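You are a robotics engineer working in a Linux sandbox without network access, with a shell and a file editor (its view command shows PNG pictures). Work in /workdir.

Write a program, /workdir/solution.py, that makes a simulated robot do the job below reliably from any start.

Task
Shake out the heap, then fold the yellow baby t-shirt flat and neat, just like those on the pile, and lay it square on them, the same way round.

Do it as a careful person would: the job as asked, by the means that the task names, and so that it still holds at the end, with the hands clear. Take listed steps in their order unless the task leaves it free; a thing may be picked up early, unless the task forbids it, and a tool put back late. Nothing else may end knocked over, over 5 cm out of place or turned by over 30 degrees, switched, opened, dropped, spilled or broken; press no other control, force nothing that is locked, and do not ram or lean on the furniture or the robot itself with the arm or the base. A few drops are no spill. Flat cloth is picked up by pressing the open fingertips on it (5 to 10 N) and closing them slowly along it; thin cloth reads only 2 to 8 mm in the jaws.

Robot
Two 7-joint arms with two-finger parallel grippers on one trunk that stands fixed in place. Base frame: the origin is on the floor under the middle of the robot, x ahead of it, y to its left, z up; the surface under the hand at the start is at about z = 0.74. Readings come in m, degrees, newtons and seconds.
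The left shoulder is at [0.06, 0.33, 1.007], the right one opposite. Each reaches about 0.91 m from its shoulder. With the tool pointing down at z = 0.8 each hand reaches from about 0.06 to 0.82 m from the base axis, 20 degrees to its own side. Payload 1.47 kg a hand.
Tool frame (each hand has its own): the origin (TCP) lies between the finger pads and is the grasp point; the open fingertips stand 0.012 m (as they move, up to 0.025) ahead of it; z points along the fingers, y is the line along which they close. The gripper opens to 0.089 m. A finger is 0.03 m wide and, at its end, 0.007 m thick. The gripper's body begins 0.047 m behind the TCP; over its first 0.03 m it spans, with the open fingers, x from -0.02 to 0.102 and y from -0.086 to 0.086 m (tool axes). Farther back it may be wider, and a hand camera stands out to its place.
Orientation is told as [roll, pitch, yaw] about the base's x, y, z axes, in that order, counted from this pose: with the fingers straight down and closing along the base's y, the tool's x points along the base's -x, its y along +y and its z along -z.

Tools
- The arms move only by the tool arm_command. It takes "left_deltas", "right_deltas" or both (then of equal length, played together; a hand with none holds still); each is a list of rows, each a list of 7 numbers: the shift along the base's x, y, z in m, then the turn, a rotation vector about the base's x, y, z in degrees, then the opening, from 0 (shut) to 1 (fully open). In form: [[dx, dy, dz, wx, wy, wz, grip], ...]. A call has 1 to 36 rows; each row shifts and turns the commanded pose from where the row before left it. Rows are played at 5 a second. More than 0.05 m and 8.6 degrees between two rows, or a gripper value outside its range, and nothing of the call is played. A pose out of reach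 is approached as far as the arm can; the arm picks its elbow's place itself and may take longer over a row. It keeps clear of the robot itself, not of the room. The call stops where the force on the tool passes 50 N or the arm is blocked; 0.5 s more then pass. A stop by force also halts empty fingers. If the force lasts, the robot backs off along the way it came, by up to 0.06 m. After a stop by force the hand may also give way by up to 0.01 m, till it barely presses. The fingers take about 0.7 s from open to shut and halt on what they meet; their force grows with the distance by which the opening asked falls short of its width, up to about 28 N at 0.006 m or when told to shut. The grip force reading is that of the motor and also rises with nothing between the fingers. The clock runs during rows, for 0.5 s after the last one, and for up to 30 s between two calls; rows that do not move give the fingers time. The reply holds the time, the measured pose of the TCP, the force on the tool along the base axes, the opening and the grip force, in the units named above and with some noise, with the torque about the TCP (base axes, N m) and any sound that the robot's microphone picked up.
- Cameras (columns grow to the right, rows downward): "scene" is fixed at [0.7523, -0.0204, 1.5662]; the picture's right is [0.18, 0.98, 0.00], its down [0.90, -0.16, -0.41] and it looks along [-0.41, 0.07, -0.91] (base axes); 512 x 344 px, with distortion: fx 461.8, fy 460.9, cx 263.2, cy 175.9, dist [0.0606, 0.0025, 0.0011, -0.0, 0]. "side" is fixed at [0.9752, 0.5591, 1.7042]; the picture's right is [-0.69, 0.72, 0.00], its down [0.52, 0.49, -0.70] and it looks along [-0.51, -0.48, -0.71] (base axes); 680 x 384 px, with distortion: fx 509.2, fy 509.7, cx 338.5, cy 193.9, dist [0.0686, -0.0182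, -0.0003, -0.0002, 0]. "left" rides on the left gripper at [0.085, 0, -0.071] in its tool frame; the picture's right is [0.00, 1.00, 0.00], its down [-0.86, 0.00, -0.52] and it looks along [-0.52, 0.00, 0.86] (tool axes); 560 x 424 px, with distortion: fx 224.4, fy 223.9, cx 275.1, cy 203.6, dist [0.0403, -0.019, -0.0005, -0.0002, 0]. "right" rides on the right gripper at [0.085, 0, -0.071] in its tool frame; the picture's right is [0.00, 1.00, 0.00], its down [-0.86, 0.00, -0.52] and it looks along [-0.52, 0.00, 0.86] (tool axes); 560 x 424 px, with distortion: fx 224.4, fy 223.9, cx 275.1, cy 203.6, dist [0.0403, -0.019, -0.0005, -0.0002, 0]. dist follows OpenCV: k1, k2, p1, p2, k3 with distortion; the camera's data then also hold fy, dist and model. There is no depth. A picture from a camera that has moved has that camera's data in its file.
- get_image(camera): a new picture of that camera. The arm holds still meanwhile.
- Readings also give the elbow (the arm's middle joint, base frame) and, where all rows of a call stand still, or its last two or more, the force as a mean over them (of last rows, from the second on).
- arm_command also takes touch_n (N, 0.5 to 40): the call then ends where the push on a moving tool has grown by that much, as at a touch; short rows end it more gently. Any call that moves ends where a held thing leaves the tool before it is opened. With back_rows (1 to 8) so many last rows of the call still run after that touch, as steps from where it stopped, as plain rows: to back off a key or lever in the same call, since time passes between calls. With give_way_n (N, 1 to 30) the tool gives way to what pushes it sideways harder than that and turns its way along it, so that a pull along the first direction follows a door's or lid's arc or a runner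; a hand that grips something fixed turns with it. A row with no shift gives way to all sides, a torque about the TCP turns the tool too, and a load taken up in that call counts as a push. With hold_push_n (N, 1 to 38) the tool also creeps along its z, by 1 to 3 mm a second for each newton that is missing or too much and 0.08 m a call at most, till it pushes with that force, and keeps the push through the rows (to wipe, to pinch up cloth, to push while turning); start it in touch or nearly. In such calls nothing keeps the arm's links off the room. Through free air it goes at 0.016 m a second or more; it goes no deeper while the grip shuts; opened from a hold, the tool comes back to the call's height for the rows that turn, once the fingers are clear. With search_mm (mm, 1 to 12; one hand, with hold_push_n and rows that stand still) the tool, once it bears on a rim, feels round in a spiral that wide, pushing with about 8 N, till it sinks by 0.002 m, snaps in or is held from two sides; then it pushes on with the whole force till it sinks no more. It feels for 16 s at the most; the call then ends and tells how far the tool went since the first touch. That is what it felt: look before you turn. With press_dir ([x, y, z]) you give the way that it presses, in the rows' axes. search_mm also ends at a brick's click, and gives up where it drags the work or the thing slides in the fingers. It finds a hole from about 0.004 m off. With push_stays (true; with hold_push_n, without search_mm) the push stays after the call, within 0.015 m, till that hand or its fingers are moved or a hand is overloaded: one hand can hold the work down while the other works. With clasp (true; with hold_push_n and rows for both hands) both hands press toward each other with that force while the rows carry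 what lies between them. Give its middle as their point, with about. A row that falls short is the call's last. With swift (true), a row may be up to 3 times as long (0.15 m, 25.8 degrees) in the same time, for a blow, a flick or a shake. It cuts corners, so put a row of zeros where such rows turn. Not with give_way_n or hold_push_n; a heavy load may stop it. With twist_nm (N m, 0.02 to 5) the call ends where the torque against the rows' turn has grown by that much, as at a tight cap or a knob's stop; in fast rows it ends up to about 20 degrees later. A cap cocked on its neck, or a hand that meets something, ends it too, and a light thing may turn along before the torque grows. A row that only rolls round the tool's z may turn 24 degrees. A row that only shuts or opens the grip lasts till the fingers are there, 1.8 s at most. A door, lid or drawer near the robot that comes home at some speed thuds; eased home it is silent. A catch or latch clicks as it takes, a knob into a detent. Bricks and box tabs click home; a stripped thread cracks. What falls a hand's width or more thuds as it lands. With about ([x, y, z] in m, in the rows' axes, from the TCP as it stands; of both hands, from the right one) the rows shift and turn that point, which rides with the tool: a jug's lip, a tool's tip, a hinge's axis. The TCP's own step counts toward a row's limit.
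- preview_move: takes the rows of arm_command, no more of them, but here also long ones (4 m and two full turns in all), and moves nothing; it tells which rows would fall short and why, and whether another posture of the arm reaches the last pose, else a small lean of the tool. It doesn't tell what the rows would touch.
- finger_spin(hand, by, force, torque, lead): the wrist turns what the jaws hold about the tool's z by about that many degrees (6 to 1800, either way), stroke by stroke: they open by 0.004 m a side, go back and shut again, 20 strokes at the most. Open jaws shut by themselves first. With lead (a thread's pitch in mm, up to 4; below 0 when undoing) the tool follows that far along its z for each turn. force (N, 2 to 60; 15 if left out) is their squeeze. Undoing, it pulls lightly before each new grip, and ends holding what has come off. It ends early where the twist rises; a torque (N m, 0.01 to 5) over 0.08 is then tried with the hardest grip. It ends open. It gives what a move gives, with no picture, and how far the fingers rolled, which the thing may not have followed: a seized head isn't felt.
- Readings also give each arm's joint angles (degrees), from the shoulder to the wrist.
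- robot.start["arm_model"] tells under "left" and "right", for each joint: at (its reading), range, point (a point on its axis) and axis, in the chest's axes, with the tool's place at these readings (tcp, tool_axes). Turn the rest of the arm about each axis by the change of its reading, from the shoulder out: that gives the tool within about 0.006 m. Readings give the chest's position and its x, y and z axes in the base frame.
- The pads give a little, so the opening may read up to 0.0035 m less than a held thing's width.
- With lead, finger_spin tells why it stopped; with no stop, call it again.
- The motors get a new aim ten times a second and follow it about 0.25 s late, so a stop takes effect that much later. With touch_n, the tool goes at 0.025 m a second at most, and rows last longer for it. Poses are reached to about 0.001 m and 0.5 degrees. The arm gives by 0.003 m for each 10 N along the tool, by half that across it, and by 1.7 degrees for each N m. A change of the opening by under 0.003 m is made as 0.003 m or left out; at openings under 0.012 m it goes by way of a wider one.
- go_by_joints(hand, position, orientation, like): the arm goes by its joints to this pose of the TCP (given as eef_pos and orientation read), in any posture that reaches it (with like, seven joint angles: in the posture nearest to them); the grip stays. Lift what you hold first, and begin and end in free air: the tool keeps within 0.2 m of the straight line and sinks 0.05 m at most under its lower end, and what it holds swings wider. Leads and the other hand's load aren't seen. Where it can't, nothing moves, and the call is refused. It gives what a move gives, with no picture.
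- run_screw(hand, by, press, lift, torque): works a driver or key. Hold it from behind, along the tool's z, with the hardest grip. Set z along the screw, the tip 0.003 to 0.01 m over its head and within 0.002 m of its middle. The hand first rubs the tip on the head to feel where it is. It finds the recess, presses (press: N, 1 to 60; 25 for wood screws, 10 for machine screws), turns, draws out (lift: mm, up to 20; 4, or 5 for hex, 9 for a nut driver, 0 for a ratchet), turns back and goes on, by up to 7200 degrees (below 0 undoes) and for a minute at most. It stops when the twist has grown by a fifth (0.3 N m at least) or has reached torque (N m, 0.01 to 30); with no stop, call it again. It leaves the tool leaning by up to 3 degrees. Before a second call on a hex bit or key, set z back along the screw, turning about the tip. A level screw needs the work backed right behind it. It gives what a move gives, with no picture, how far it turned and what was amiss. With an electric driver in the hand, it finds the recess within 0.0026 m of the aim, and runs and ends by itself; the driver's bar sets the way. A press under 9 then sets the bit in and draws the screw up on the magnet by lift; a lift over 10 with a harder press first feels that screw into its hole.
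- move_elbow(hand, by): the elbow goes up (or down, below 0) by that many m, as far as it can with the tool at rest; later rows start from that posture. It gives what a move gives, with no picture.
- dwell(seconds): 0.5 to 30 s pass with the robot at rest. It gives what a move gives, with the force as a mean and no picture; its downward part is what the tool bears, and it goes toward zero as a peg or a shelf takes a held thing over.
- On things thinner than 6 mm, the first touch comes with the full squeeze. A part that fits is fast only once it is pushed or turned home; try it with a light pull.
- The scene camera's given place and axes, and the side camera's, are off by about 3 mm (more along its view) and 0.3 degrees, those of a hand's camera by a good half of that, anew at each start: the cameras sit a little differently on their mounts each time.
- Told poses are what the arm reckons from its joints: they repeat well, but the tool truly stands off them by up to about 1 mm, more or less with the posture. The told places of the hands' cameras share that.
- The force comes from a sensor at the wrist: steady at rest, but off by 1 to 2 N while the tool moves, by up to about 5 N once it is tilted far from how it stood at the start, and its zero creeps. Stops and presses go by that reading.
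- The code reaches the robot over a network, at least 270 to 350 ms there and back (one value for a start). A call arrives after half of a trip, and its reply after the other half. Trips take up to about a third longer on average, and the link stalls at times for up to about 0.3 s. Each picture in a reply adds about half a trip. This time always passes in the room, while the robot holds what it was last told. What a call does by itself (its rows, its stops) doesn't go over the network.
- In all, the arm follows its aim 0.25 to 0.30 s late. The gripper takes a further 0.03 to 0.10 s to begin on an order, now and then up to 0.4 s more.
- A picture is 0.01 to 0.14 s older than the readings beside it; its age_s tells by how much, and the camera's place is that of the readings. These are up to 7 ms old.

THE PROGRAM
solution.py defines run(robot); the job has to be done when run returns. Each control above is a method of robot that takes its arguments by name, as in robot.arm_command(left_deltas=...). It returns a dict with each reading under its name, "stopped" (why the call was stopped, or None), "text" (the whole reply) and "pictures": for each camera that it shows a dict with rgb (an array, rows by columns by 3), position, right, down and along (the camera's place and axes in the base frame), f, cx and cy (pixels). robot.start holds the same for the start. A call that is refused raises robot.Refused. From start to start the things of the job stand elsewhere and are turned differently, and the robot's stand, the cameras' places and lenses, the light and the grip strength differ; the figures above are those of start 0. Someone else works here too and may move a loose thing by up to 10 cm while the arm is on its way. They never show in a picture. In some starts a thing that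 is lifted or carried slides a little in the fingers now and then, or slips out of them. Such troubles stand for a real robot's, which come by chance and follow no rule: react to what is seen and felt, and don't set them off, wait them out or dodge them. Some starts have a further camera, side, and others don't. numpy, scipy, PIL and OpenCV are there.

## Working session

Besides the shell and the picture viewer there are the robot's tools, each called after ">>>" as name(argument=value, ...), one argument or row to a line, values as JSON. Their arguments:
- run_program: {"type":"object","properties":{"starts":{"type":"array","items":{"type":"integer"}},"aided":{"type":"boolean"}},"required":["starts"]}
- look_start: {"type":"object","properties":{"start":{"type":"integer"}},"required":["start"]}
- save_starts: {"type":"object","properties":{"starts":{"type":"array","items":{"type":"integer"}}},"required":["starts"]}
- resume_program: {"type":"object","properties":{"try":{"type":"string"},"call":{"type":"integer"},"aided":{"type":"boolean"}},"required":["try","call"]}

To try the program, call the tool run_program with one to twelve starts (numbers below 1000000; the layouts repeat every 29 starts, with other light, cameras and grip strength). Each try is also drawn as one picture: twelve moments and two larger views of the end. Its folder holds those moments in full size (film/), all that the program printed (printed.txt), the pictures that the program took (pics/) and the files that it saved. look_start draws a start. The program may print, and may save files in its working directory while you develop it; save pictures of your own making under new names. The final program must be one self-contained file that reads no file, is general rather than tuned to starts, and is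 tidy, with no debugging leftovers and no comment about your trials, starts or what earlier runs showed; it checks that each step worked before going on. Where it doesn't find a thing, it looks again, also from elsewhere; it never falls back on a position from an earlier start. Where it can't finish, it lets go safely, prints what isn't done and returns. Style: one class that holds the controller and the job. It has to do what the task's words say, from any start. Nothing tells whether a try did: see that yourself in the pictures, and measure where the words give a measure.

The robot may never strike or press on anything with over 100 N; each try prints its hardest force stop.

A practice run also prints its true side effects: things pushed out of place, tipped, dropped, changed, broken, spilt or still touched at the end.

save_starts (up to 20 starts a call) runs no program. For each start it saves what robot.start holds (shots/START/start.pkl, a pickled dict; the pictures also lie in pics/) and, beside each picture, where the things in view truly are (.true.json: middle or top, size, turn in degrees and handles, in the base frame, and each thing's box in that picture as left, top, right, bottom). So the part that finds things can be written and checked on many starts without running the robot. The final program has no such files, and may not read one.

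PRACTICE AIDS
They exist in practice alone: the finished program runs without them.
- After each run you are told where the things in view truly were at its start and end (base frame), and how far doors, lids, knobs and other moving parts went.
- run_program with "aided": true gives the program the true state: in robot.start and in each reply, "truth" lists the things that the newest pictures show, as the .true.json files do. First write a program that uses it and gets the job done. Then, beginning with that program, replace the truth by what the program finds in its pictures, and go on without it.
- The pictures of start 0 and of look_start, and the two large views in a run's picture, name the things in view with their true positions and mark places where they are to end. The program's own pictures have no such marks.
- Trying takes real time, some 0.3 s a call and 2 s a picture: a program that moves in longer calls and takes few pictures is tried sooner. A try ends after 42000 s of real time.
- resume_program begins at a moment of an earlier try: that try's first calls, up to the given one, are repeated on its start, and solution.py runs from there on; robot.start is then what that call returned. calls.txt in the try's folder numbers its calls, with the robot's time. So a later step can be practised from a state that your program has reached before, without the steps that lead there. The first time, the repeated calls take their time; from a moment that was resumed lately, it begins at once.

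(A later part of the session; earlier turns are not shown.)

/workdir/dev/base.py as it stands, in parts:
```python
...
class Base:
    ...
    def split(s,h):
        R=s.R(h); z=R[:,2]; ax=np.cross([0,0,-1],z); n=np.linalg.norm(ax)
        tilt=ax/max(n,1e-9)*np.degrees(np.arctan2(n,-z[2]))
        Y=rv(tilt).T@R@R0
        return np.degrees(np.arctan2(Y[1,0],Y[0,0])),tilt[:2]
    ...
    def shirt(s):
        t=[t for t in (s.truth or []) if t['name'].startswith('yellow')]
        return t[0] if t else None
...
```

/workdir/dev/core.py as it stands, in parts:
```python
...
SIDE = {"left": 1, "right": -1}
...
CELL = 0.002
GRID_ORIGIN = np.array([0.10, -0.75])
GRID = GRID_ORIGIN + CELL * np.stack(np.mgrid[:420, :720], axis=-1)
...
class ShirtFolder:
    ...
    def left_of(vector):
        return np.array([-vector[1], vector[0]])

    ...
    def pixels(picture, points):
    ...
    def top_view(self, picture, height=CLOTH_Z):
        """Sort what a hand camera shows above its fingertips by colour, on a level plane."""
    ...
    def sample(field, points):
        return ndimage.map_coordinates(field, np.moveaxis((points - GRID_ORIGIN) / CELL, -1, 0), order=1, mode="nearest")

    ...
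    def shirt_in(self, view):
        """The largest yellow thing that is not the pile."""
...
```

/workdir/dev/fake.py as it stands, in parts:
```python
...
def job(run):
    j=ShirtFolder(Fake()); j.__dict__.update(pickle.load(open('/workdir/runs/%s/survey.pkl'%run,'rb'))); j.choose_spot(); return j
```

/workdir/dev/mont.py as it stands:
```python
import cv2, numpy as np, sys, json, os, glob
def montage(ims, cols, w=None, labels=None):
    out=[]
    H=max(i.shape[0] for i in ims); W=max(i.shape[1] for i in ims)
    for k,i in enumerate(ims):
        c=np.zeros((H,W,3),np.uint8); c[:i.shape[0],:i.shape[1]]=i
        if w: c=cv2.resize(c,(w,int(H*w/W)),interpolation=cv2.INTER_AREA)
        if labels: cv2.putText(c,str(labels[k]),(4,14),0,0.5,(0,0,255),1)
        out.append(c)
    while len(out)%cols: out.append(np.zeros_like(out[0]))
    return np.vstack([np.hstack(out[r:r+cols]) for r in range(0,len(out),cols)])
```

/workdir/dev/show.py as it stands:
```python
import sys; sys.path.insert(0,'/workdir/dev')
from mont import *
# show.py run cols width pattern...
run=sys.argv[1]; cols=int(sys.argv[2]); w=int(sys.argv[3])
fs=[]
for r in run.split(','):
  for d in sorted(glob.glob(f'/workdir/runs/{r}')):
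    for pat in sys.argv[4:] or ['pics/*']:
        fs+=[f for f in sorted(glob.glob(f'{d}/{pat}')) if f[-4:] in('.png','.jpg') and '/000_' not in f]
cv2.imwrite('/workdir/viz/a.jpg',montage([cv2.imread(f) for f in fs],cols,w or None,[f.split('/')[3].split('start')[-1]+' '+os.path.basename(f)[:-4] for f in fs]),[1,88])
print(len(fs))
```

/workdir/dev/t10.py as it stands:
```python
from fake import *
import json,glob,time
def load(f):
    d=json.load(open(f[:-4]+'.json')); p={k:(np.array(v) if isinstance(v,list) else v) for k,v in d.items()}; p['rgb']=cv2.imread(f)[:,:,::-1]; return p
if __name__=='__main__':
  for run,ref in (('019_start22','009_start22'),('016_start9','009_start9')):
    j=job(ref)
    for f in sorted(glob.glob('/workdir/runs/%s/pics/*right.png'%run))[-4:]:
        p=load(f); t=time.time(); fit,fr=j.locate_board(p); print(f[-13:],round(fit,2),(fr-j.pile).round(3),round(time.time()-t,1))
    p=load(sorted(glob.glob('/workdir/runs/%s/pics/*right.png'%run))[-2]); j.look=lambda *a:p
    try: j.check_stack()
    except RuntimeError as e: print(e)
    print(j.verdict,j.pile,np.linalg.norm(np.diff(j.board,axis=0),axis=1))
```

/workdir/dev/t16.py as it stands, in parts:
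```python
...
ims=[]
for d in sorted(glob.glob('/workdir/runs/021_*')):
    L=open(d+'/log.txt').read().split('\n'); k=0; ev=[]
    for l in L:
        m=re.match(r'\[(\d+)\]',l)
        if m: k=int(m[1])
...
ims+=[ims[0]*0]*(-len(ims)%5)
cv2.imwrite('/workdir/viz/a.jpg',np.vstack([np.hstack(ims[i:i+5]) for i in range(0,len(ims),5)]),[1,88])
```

```bash
cd /workdir/dev; cat > t17.py <<'E'
from t10 import *
import re
ims=[]
for d in sorted(glob.glob('/workdir/runs/021_*')):
    j=job(os.path.basename(d))
    L=open(d+'/log.txt').read().split('\n'); k=0; ev=[]; line={}
    for l in L:
        m=re.match(r'\[(\d+)\]',l)
        if m: k=int(m[1]); line[k]=l
        elif 'STEP' in l: ev.append((l.split()[1],k))
        elif l.strip().startswith('pinch'): ev.append(('p',k))
    for i,e in enumerate(ev):
        if e[0]=='heap' and [x[0] for x in ev[i+1:i+4]]==['p']*3 and len(ev)>i+4:
            sh=[line[q] for q in range(ev[i+3][1],ev[i+4][1]) if 'hold_up/shake' in line[q]]
            if sh:
                P=[np.array(eval(x)) for x in re.findall(r'[LR] (\[[^]]*\])',sh[0])]
                print(d[-7:],ev[i+3][1],line[ev[i+3][1]].split()[2],re.findall(r'g0\.\d+',sh[0]),np.linalg.norm(P[0]-P[1]).round(3),end=' | ')
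            for q in (ev[i+2][1],ev[i+3][1]):
                hand=line[q].split()[2]; f=glob.glob(d+'/pics/%03d_%s.png'%(q,hand)) or glob.glob(d+'/pics/%03d_%s.png'%(q+1,hand))
                p=load(f[0]); shirt=j.shirt_in(j.top_view(p)); side=j.left_of(j.ahead)*SIDE[hand]
                u,w=j.pixels(p,np.dstack([GRID,np.full(GRID.shape[:2],0.744)])); im=cv2.remap(np.ascontiguousarray(p['rgb'][:,:,::-1]),u.astype('f4'),w.astype('f4'),1)
                im=cv2.resize(im,None,fx=1.4,fy=1.4); px=lambda q:tuple(int(x) for x in (1.4*(q-GRID_ORIGIN)/CELL)[::-1])
                rim = GRID[shirt & ~ndimage.binary_erosion(shirt)]
                bl = j.sample(ndimage.gaussian_filter(shirt.astype(float), 0.025 / CELL), rim)
                for wgt,c,rad in((0.0,(0,0,255),2),(0.15,(0,160,0),5),(0.3,(255,0,0),8)):
                    cv2.circle(im,px(rim[(rim @ side - wgt * bl.clip(0.25)).argmax()]),rad,c,1)
                pts=GRID[shirt]; c=pts[pts@side>(pts@side).max()-0.12].mean(0)
                a,b=px(c); im=im[b-85:b+85,a-85:a+85][::-1,::-1].copy()
                cv2.putText(im,'%s %d'%(d.split('start')[1],q),(2,12),0,0.4,(0,0,255),1); ims.append(im)
ims+=[ims[0]*0]*(-len(ims)%10)
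cv2.imwrite('/workdir/viz/a.jpg',np.vstack([np.hstack(ims[i:i+10]) for i in range(0,len(ims),10)]),[1,88])
E
ls /workdir/runs/021_start7/pics | head -14 | tr '\n' ' '; python3 t17.py
```

```text
000_left.json 000_left.png 000_right.json 000_right.png 000_scene.json 000_scene.png 000_side.json 000_side.png 002_right.json 002_right.png 005_right.json 005_right.png 007_left.json 007_left.png start11 28 left ['g0.0060', 'g0.0044'] 0.392 | Traceback (most recent call last):
  File "/workdir/dev/t17.py", line 20, in <module>
    p=load(f[0]); shirt=j.shirt_in(j.top_view(p)); side=j.left_of(j.ahead)*SIDE[hand]
           ~^^^
IndexError: list index out of range
```

View /workdir/viz/a.jpg

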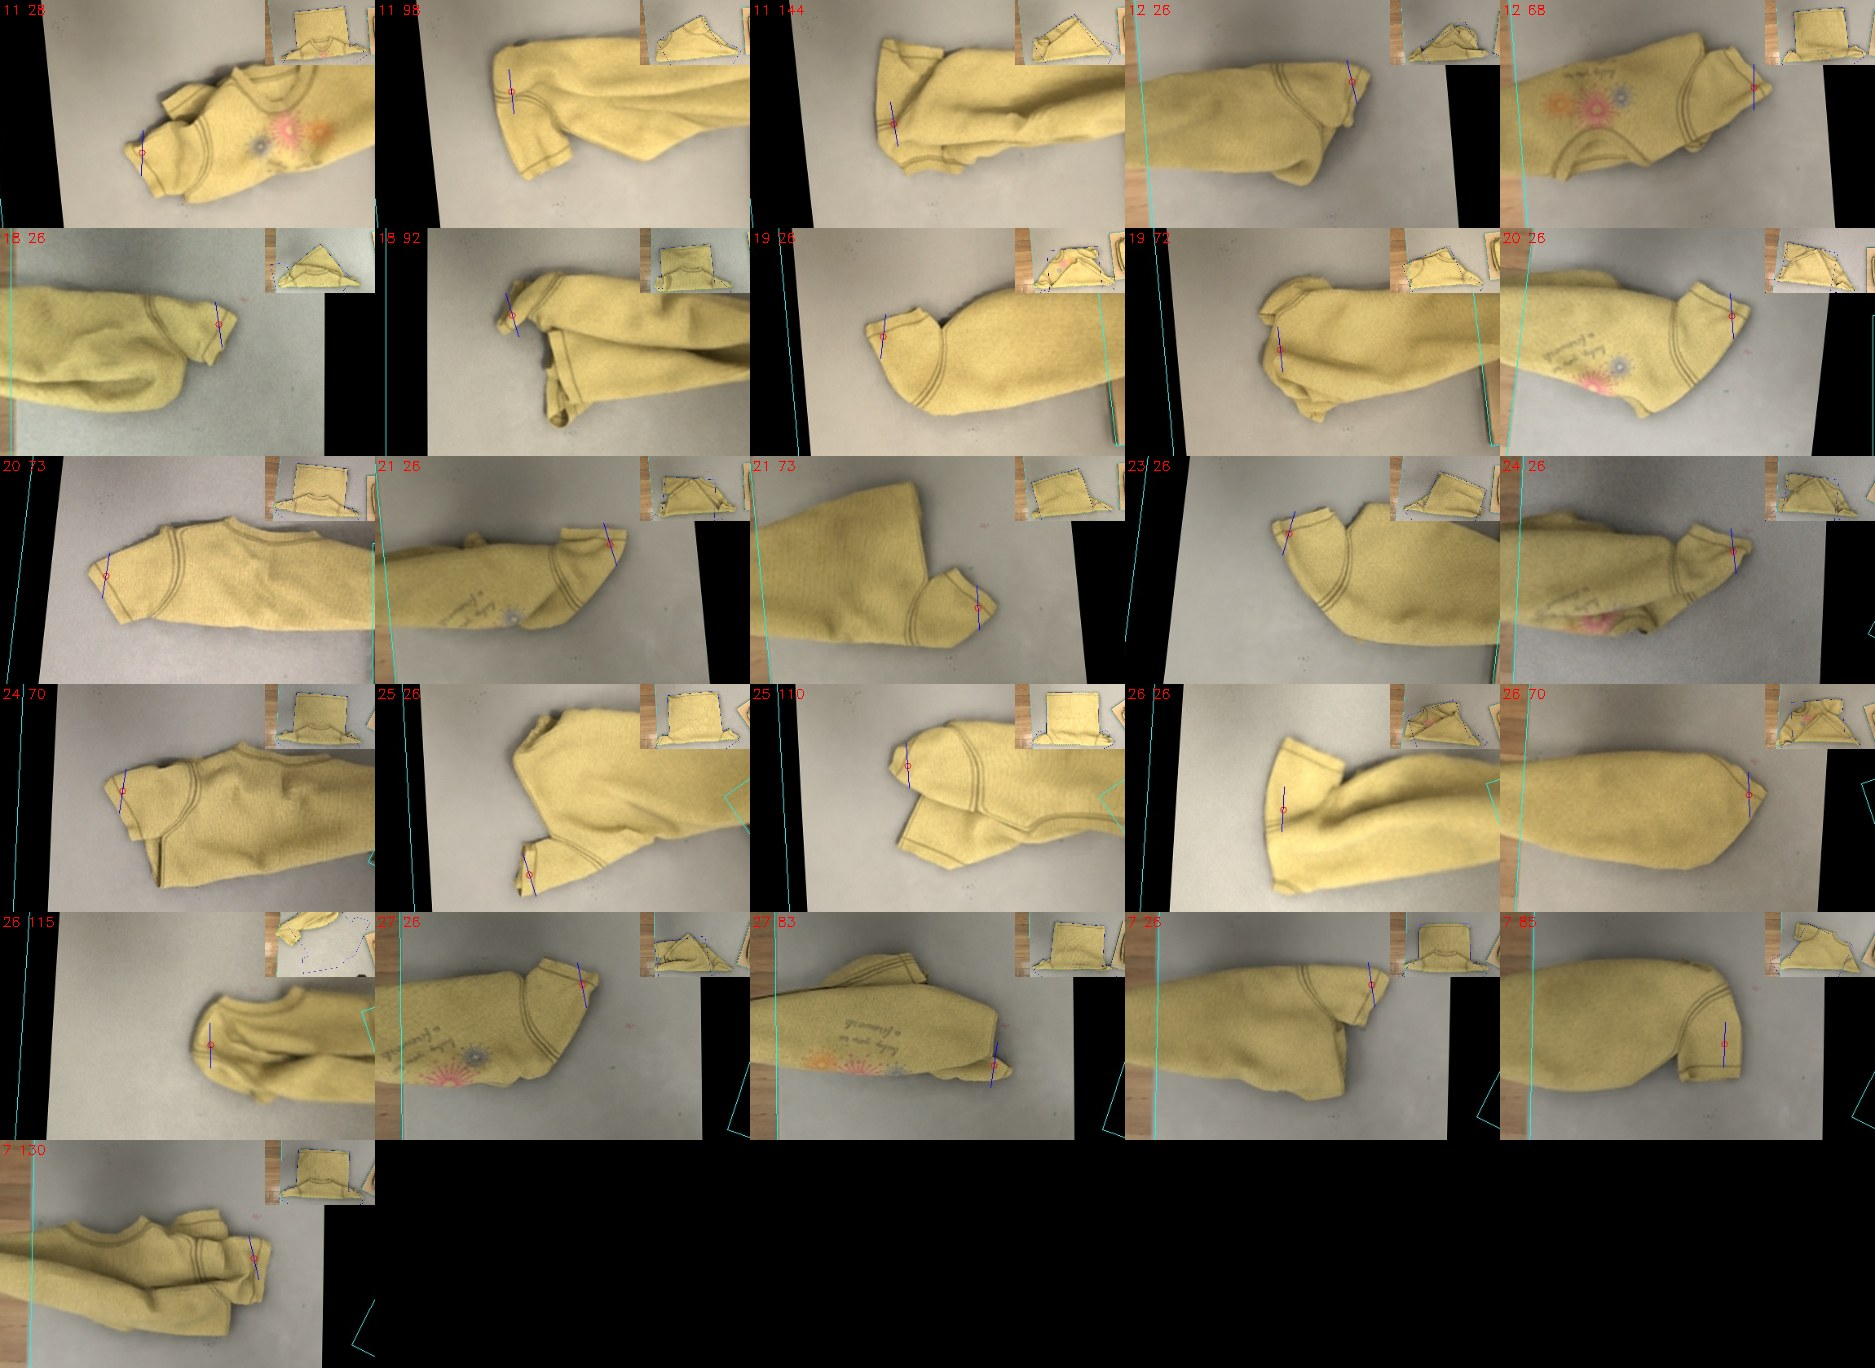

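```bash
cd /workdir/dev; python3 - <<'E'
s=open('t17.py').read()
s=s.replace("f=glob.glob(d+'/pics/%03d_%s.png'%(q,hand)) or glob.glob(d+'/pics/%03d_%s.png'%(q+1,hand))","f=[[x for x in sorted(glob.glob(d+'/pics/*.png')) if '/000_' not in x][[c for c in sorted(line) if '] pic ' in line[c]].index(q)]]")
open('t17.py','w').write(s)
E
python3 t17.py && echo OK
```

```text
start11 28 left ['g0.0060', 'g0.0044'] 0.392 | start11 98 left ['g0.0060', 'g0.0040'] 0.367 | start11 144 left ['g0.0048', 'g0.0052'] 0.351 | start12 26 right ['g0.0059', 'g0.0043'] 0.35 | start12 68 right ['g0.0049', 'g0.0040'] 0.387 | start18 26 right ['g0.0050', 'g0.0068'] 0.361 | start18 92 left ['g0.0032', 'g0.0040'] 0.358 | start19 26 left ['g0.0043', 'g0.0043'] 0.381 | start19 72 left ['g0.0051', 'g0.0055'] 0.334 | start20 26 right ['g0.0064', 'g0.0035'] 0.35 | start20 73 left ['g0.0035', 'g0.0064'] 0.392 | start21 26 right ['g0.0056', 'g0.0044'] 0.354 | start21 73 right ['g0.0052', 'g0.0037'] 0.364 | start23 26 left ['g0.0040', 'g0.0053'] 0.352 | start24 26 right ['g0.0060', 'g0.0060'] 0.352 | start24 70 left ['g0.0060', 'g0.0036'] 0.388 | start25 26 left ['g0.0060', 'g0.0044'] 0.37 | start25 110 left ['g0.0040', 'g0.0072'] 0.348 | start26 26 left ['g0.0039', 'g0.0064'] 0.336 | start26 70 right ['g0.0039', 'g0.0036'] 0.385 | start26 115 left ['g0.0067', 'g0.0076'] 0.272 | start27 26 right ['g0.0068', 'g0.0040'] 0.341 | start27 83 right ['g0.0061', 'g0.0072'] 0.344 | _start7 26 right ['g0.0042', 'g0.0053'] 0.375 | _start7 85 right ['g0.0057', 'g0.0042'] 0.355 | _start7 130 right ['g0.0057', 'g0.0049'] 0.374 | OK
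```

View /workdir/viz/a.jpg

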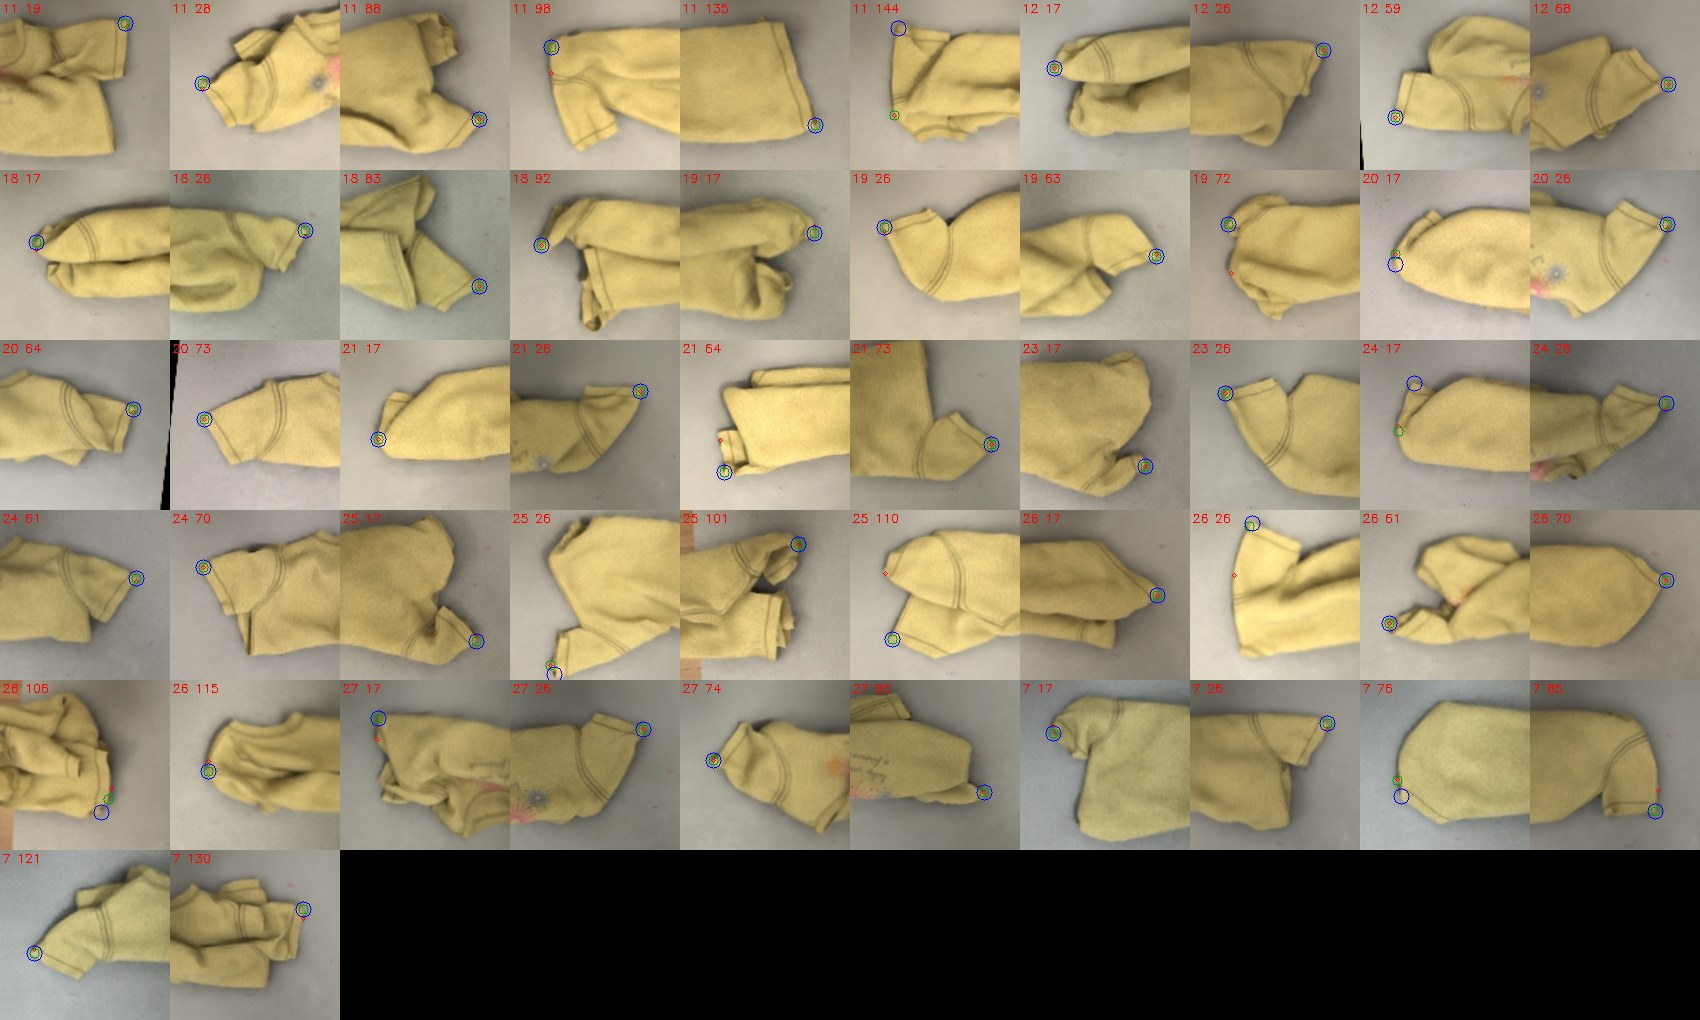

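```bash
cd /workdir; ls runs/008_start*/ | head -30 | tr '\n' ' '; echo; sed -n 515,545p dev/core_008.py; python3 dev/show.py '006_*,007_*,008_*' 10 190 'v*read.jpg'
```

```text
runs/008_start0/: calls.txt film.png log.txt printed.txt solution.py survey.pkl v008_pinch.jpg v008_read.jpg v016_pinch.jpg  runs/008_start1/: calls.txt film.png log.txt printed.txt solution.py survey.pkl v010_pinch.jpg v010_read.jpg v018_pinch.jpg v027_pinch.jpg v037_pinch.jpg v037_read.jpg v047_pinch.jpg v047_read.jpg v057_pinch.jpg v057_read.jpg v067_read.jpg  
        return self.spread_by_ends()

    def spread_by(self, frame, grasp, drop, turn_over):
        """Spread the shirt by a pair of points at its hem or its shoulders, on the same face or the other."""
        across = self.left_of(self.heading(frame[2]))
        self.pinch_pair(*[(self.on_shirt(frame, (grasp[0], grasp[1] * side)), across * side, 0.05) for side in (1, -1)])
        held = self.on_shirt(frame, (grasp[0], 0)) - self.on_shirt(frame, (0.16, 0))
        direction = self.ahead * np.sign(held @ self.ahead) * (-1 if turn_over else 1)
        self.spread(drop, self.spot + direction * (abs(grasp[0] - 0.16) - 0.005), direction)

    def read_shirt(self, shirt, view):
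        """Fit the flat shirt to what is seen and tell which of its parts lie as they should."""
        field = self.distance_field(shirt)
        frame, hem = self.fit_hem(field)
        top = [SEAM_TOP, COLLAR, NAPE]
        neck = np.mean([abs(self.misfit(field, frame, np.array(top) * [1, side])).mean() for side in (1, -1)])
        sleeve = [ARMPIT, CUFF_LOW, CUFF_TOP, SEAM_TOP]
        sleeves = {side: abs(self.misfit(field, frame, np.array(sleeve) * [1, side])).mean() for side in (1, -1)}
        return dict(frame=frame, hem=hem, neck=neck, sleeves=sleeves, field=field,
                    face_up=(view["pink"] & shirt).sum() * CELL ** 2 > 1e-4)

    def lay_flat(self):
        """Work on the shirt until its body lies flat and face down; returns its reading."""
        ends, stage = None, 0
        for attempt in range(12):
            shirt, view = self.find_shirt()
            seen = self.read_shirt(shirt, view)
            if seen["hem"] < 0.008 and seen["neck"] < 0.010:
                if not seen["face_up"]:
                    return seen
                self.spread_by(seen["frame"], (0.018, 0.11), 0.31, True)
55
```

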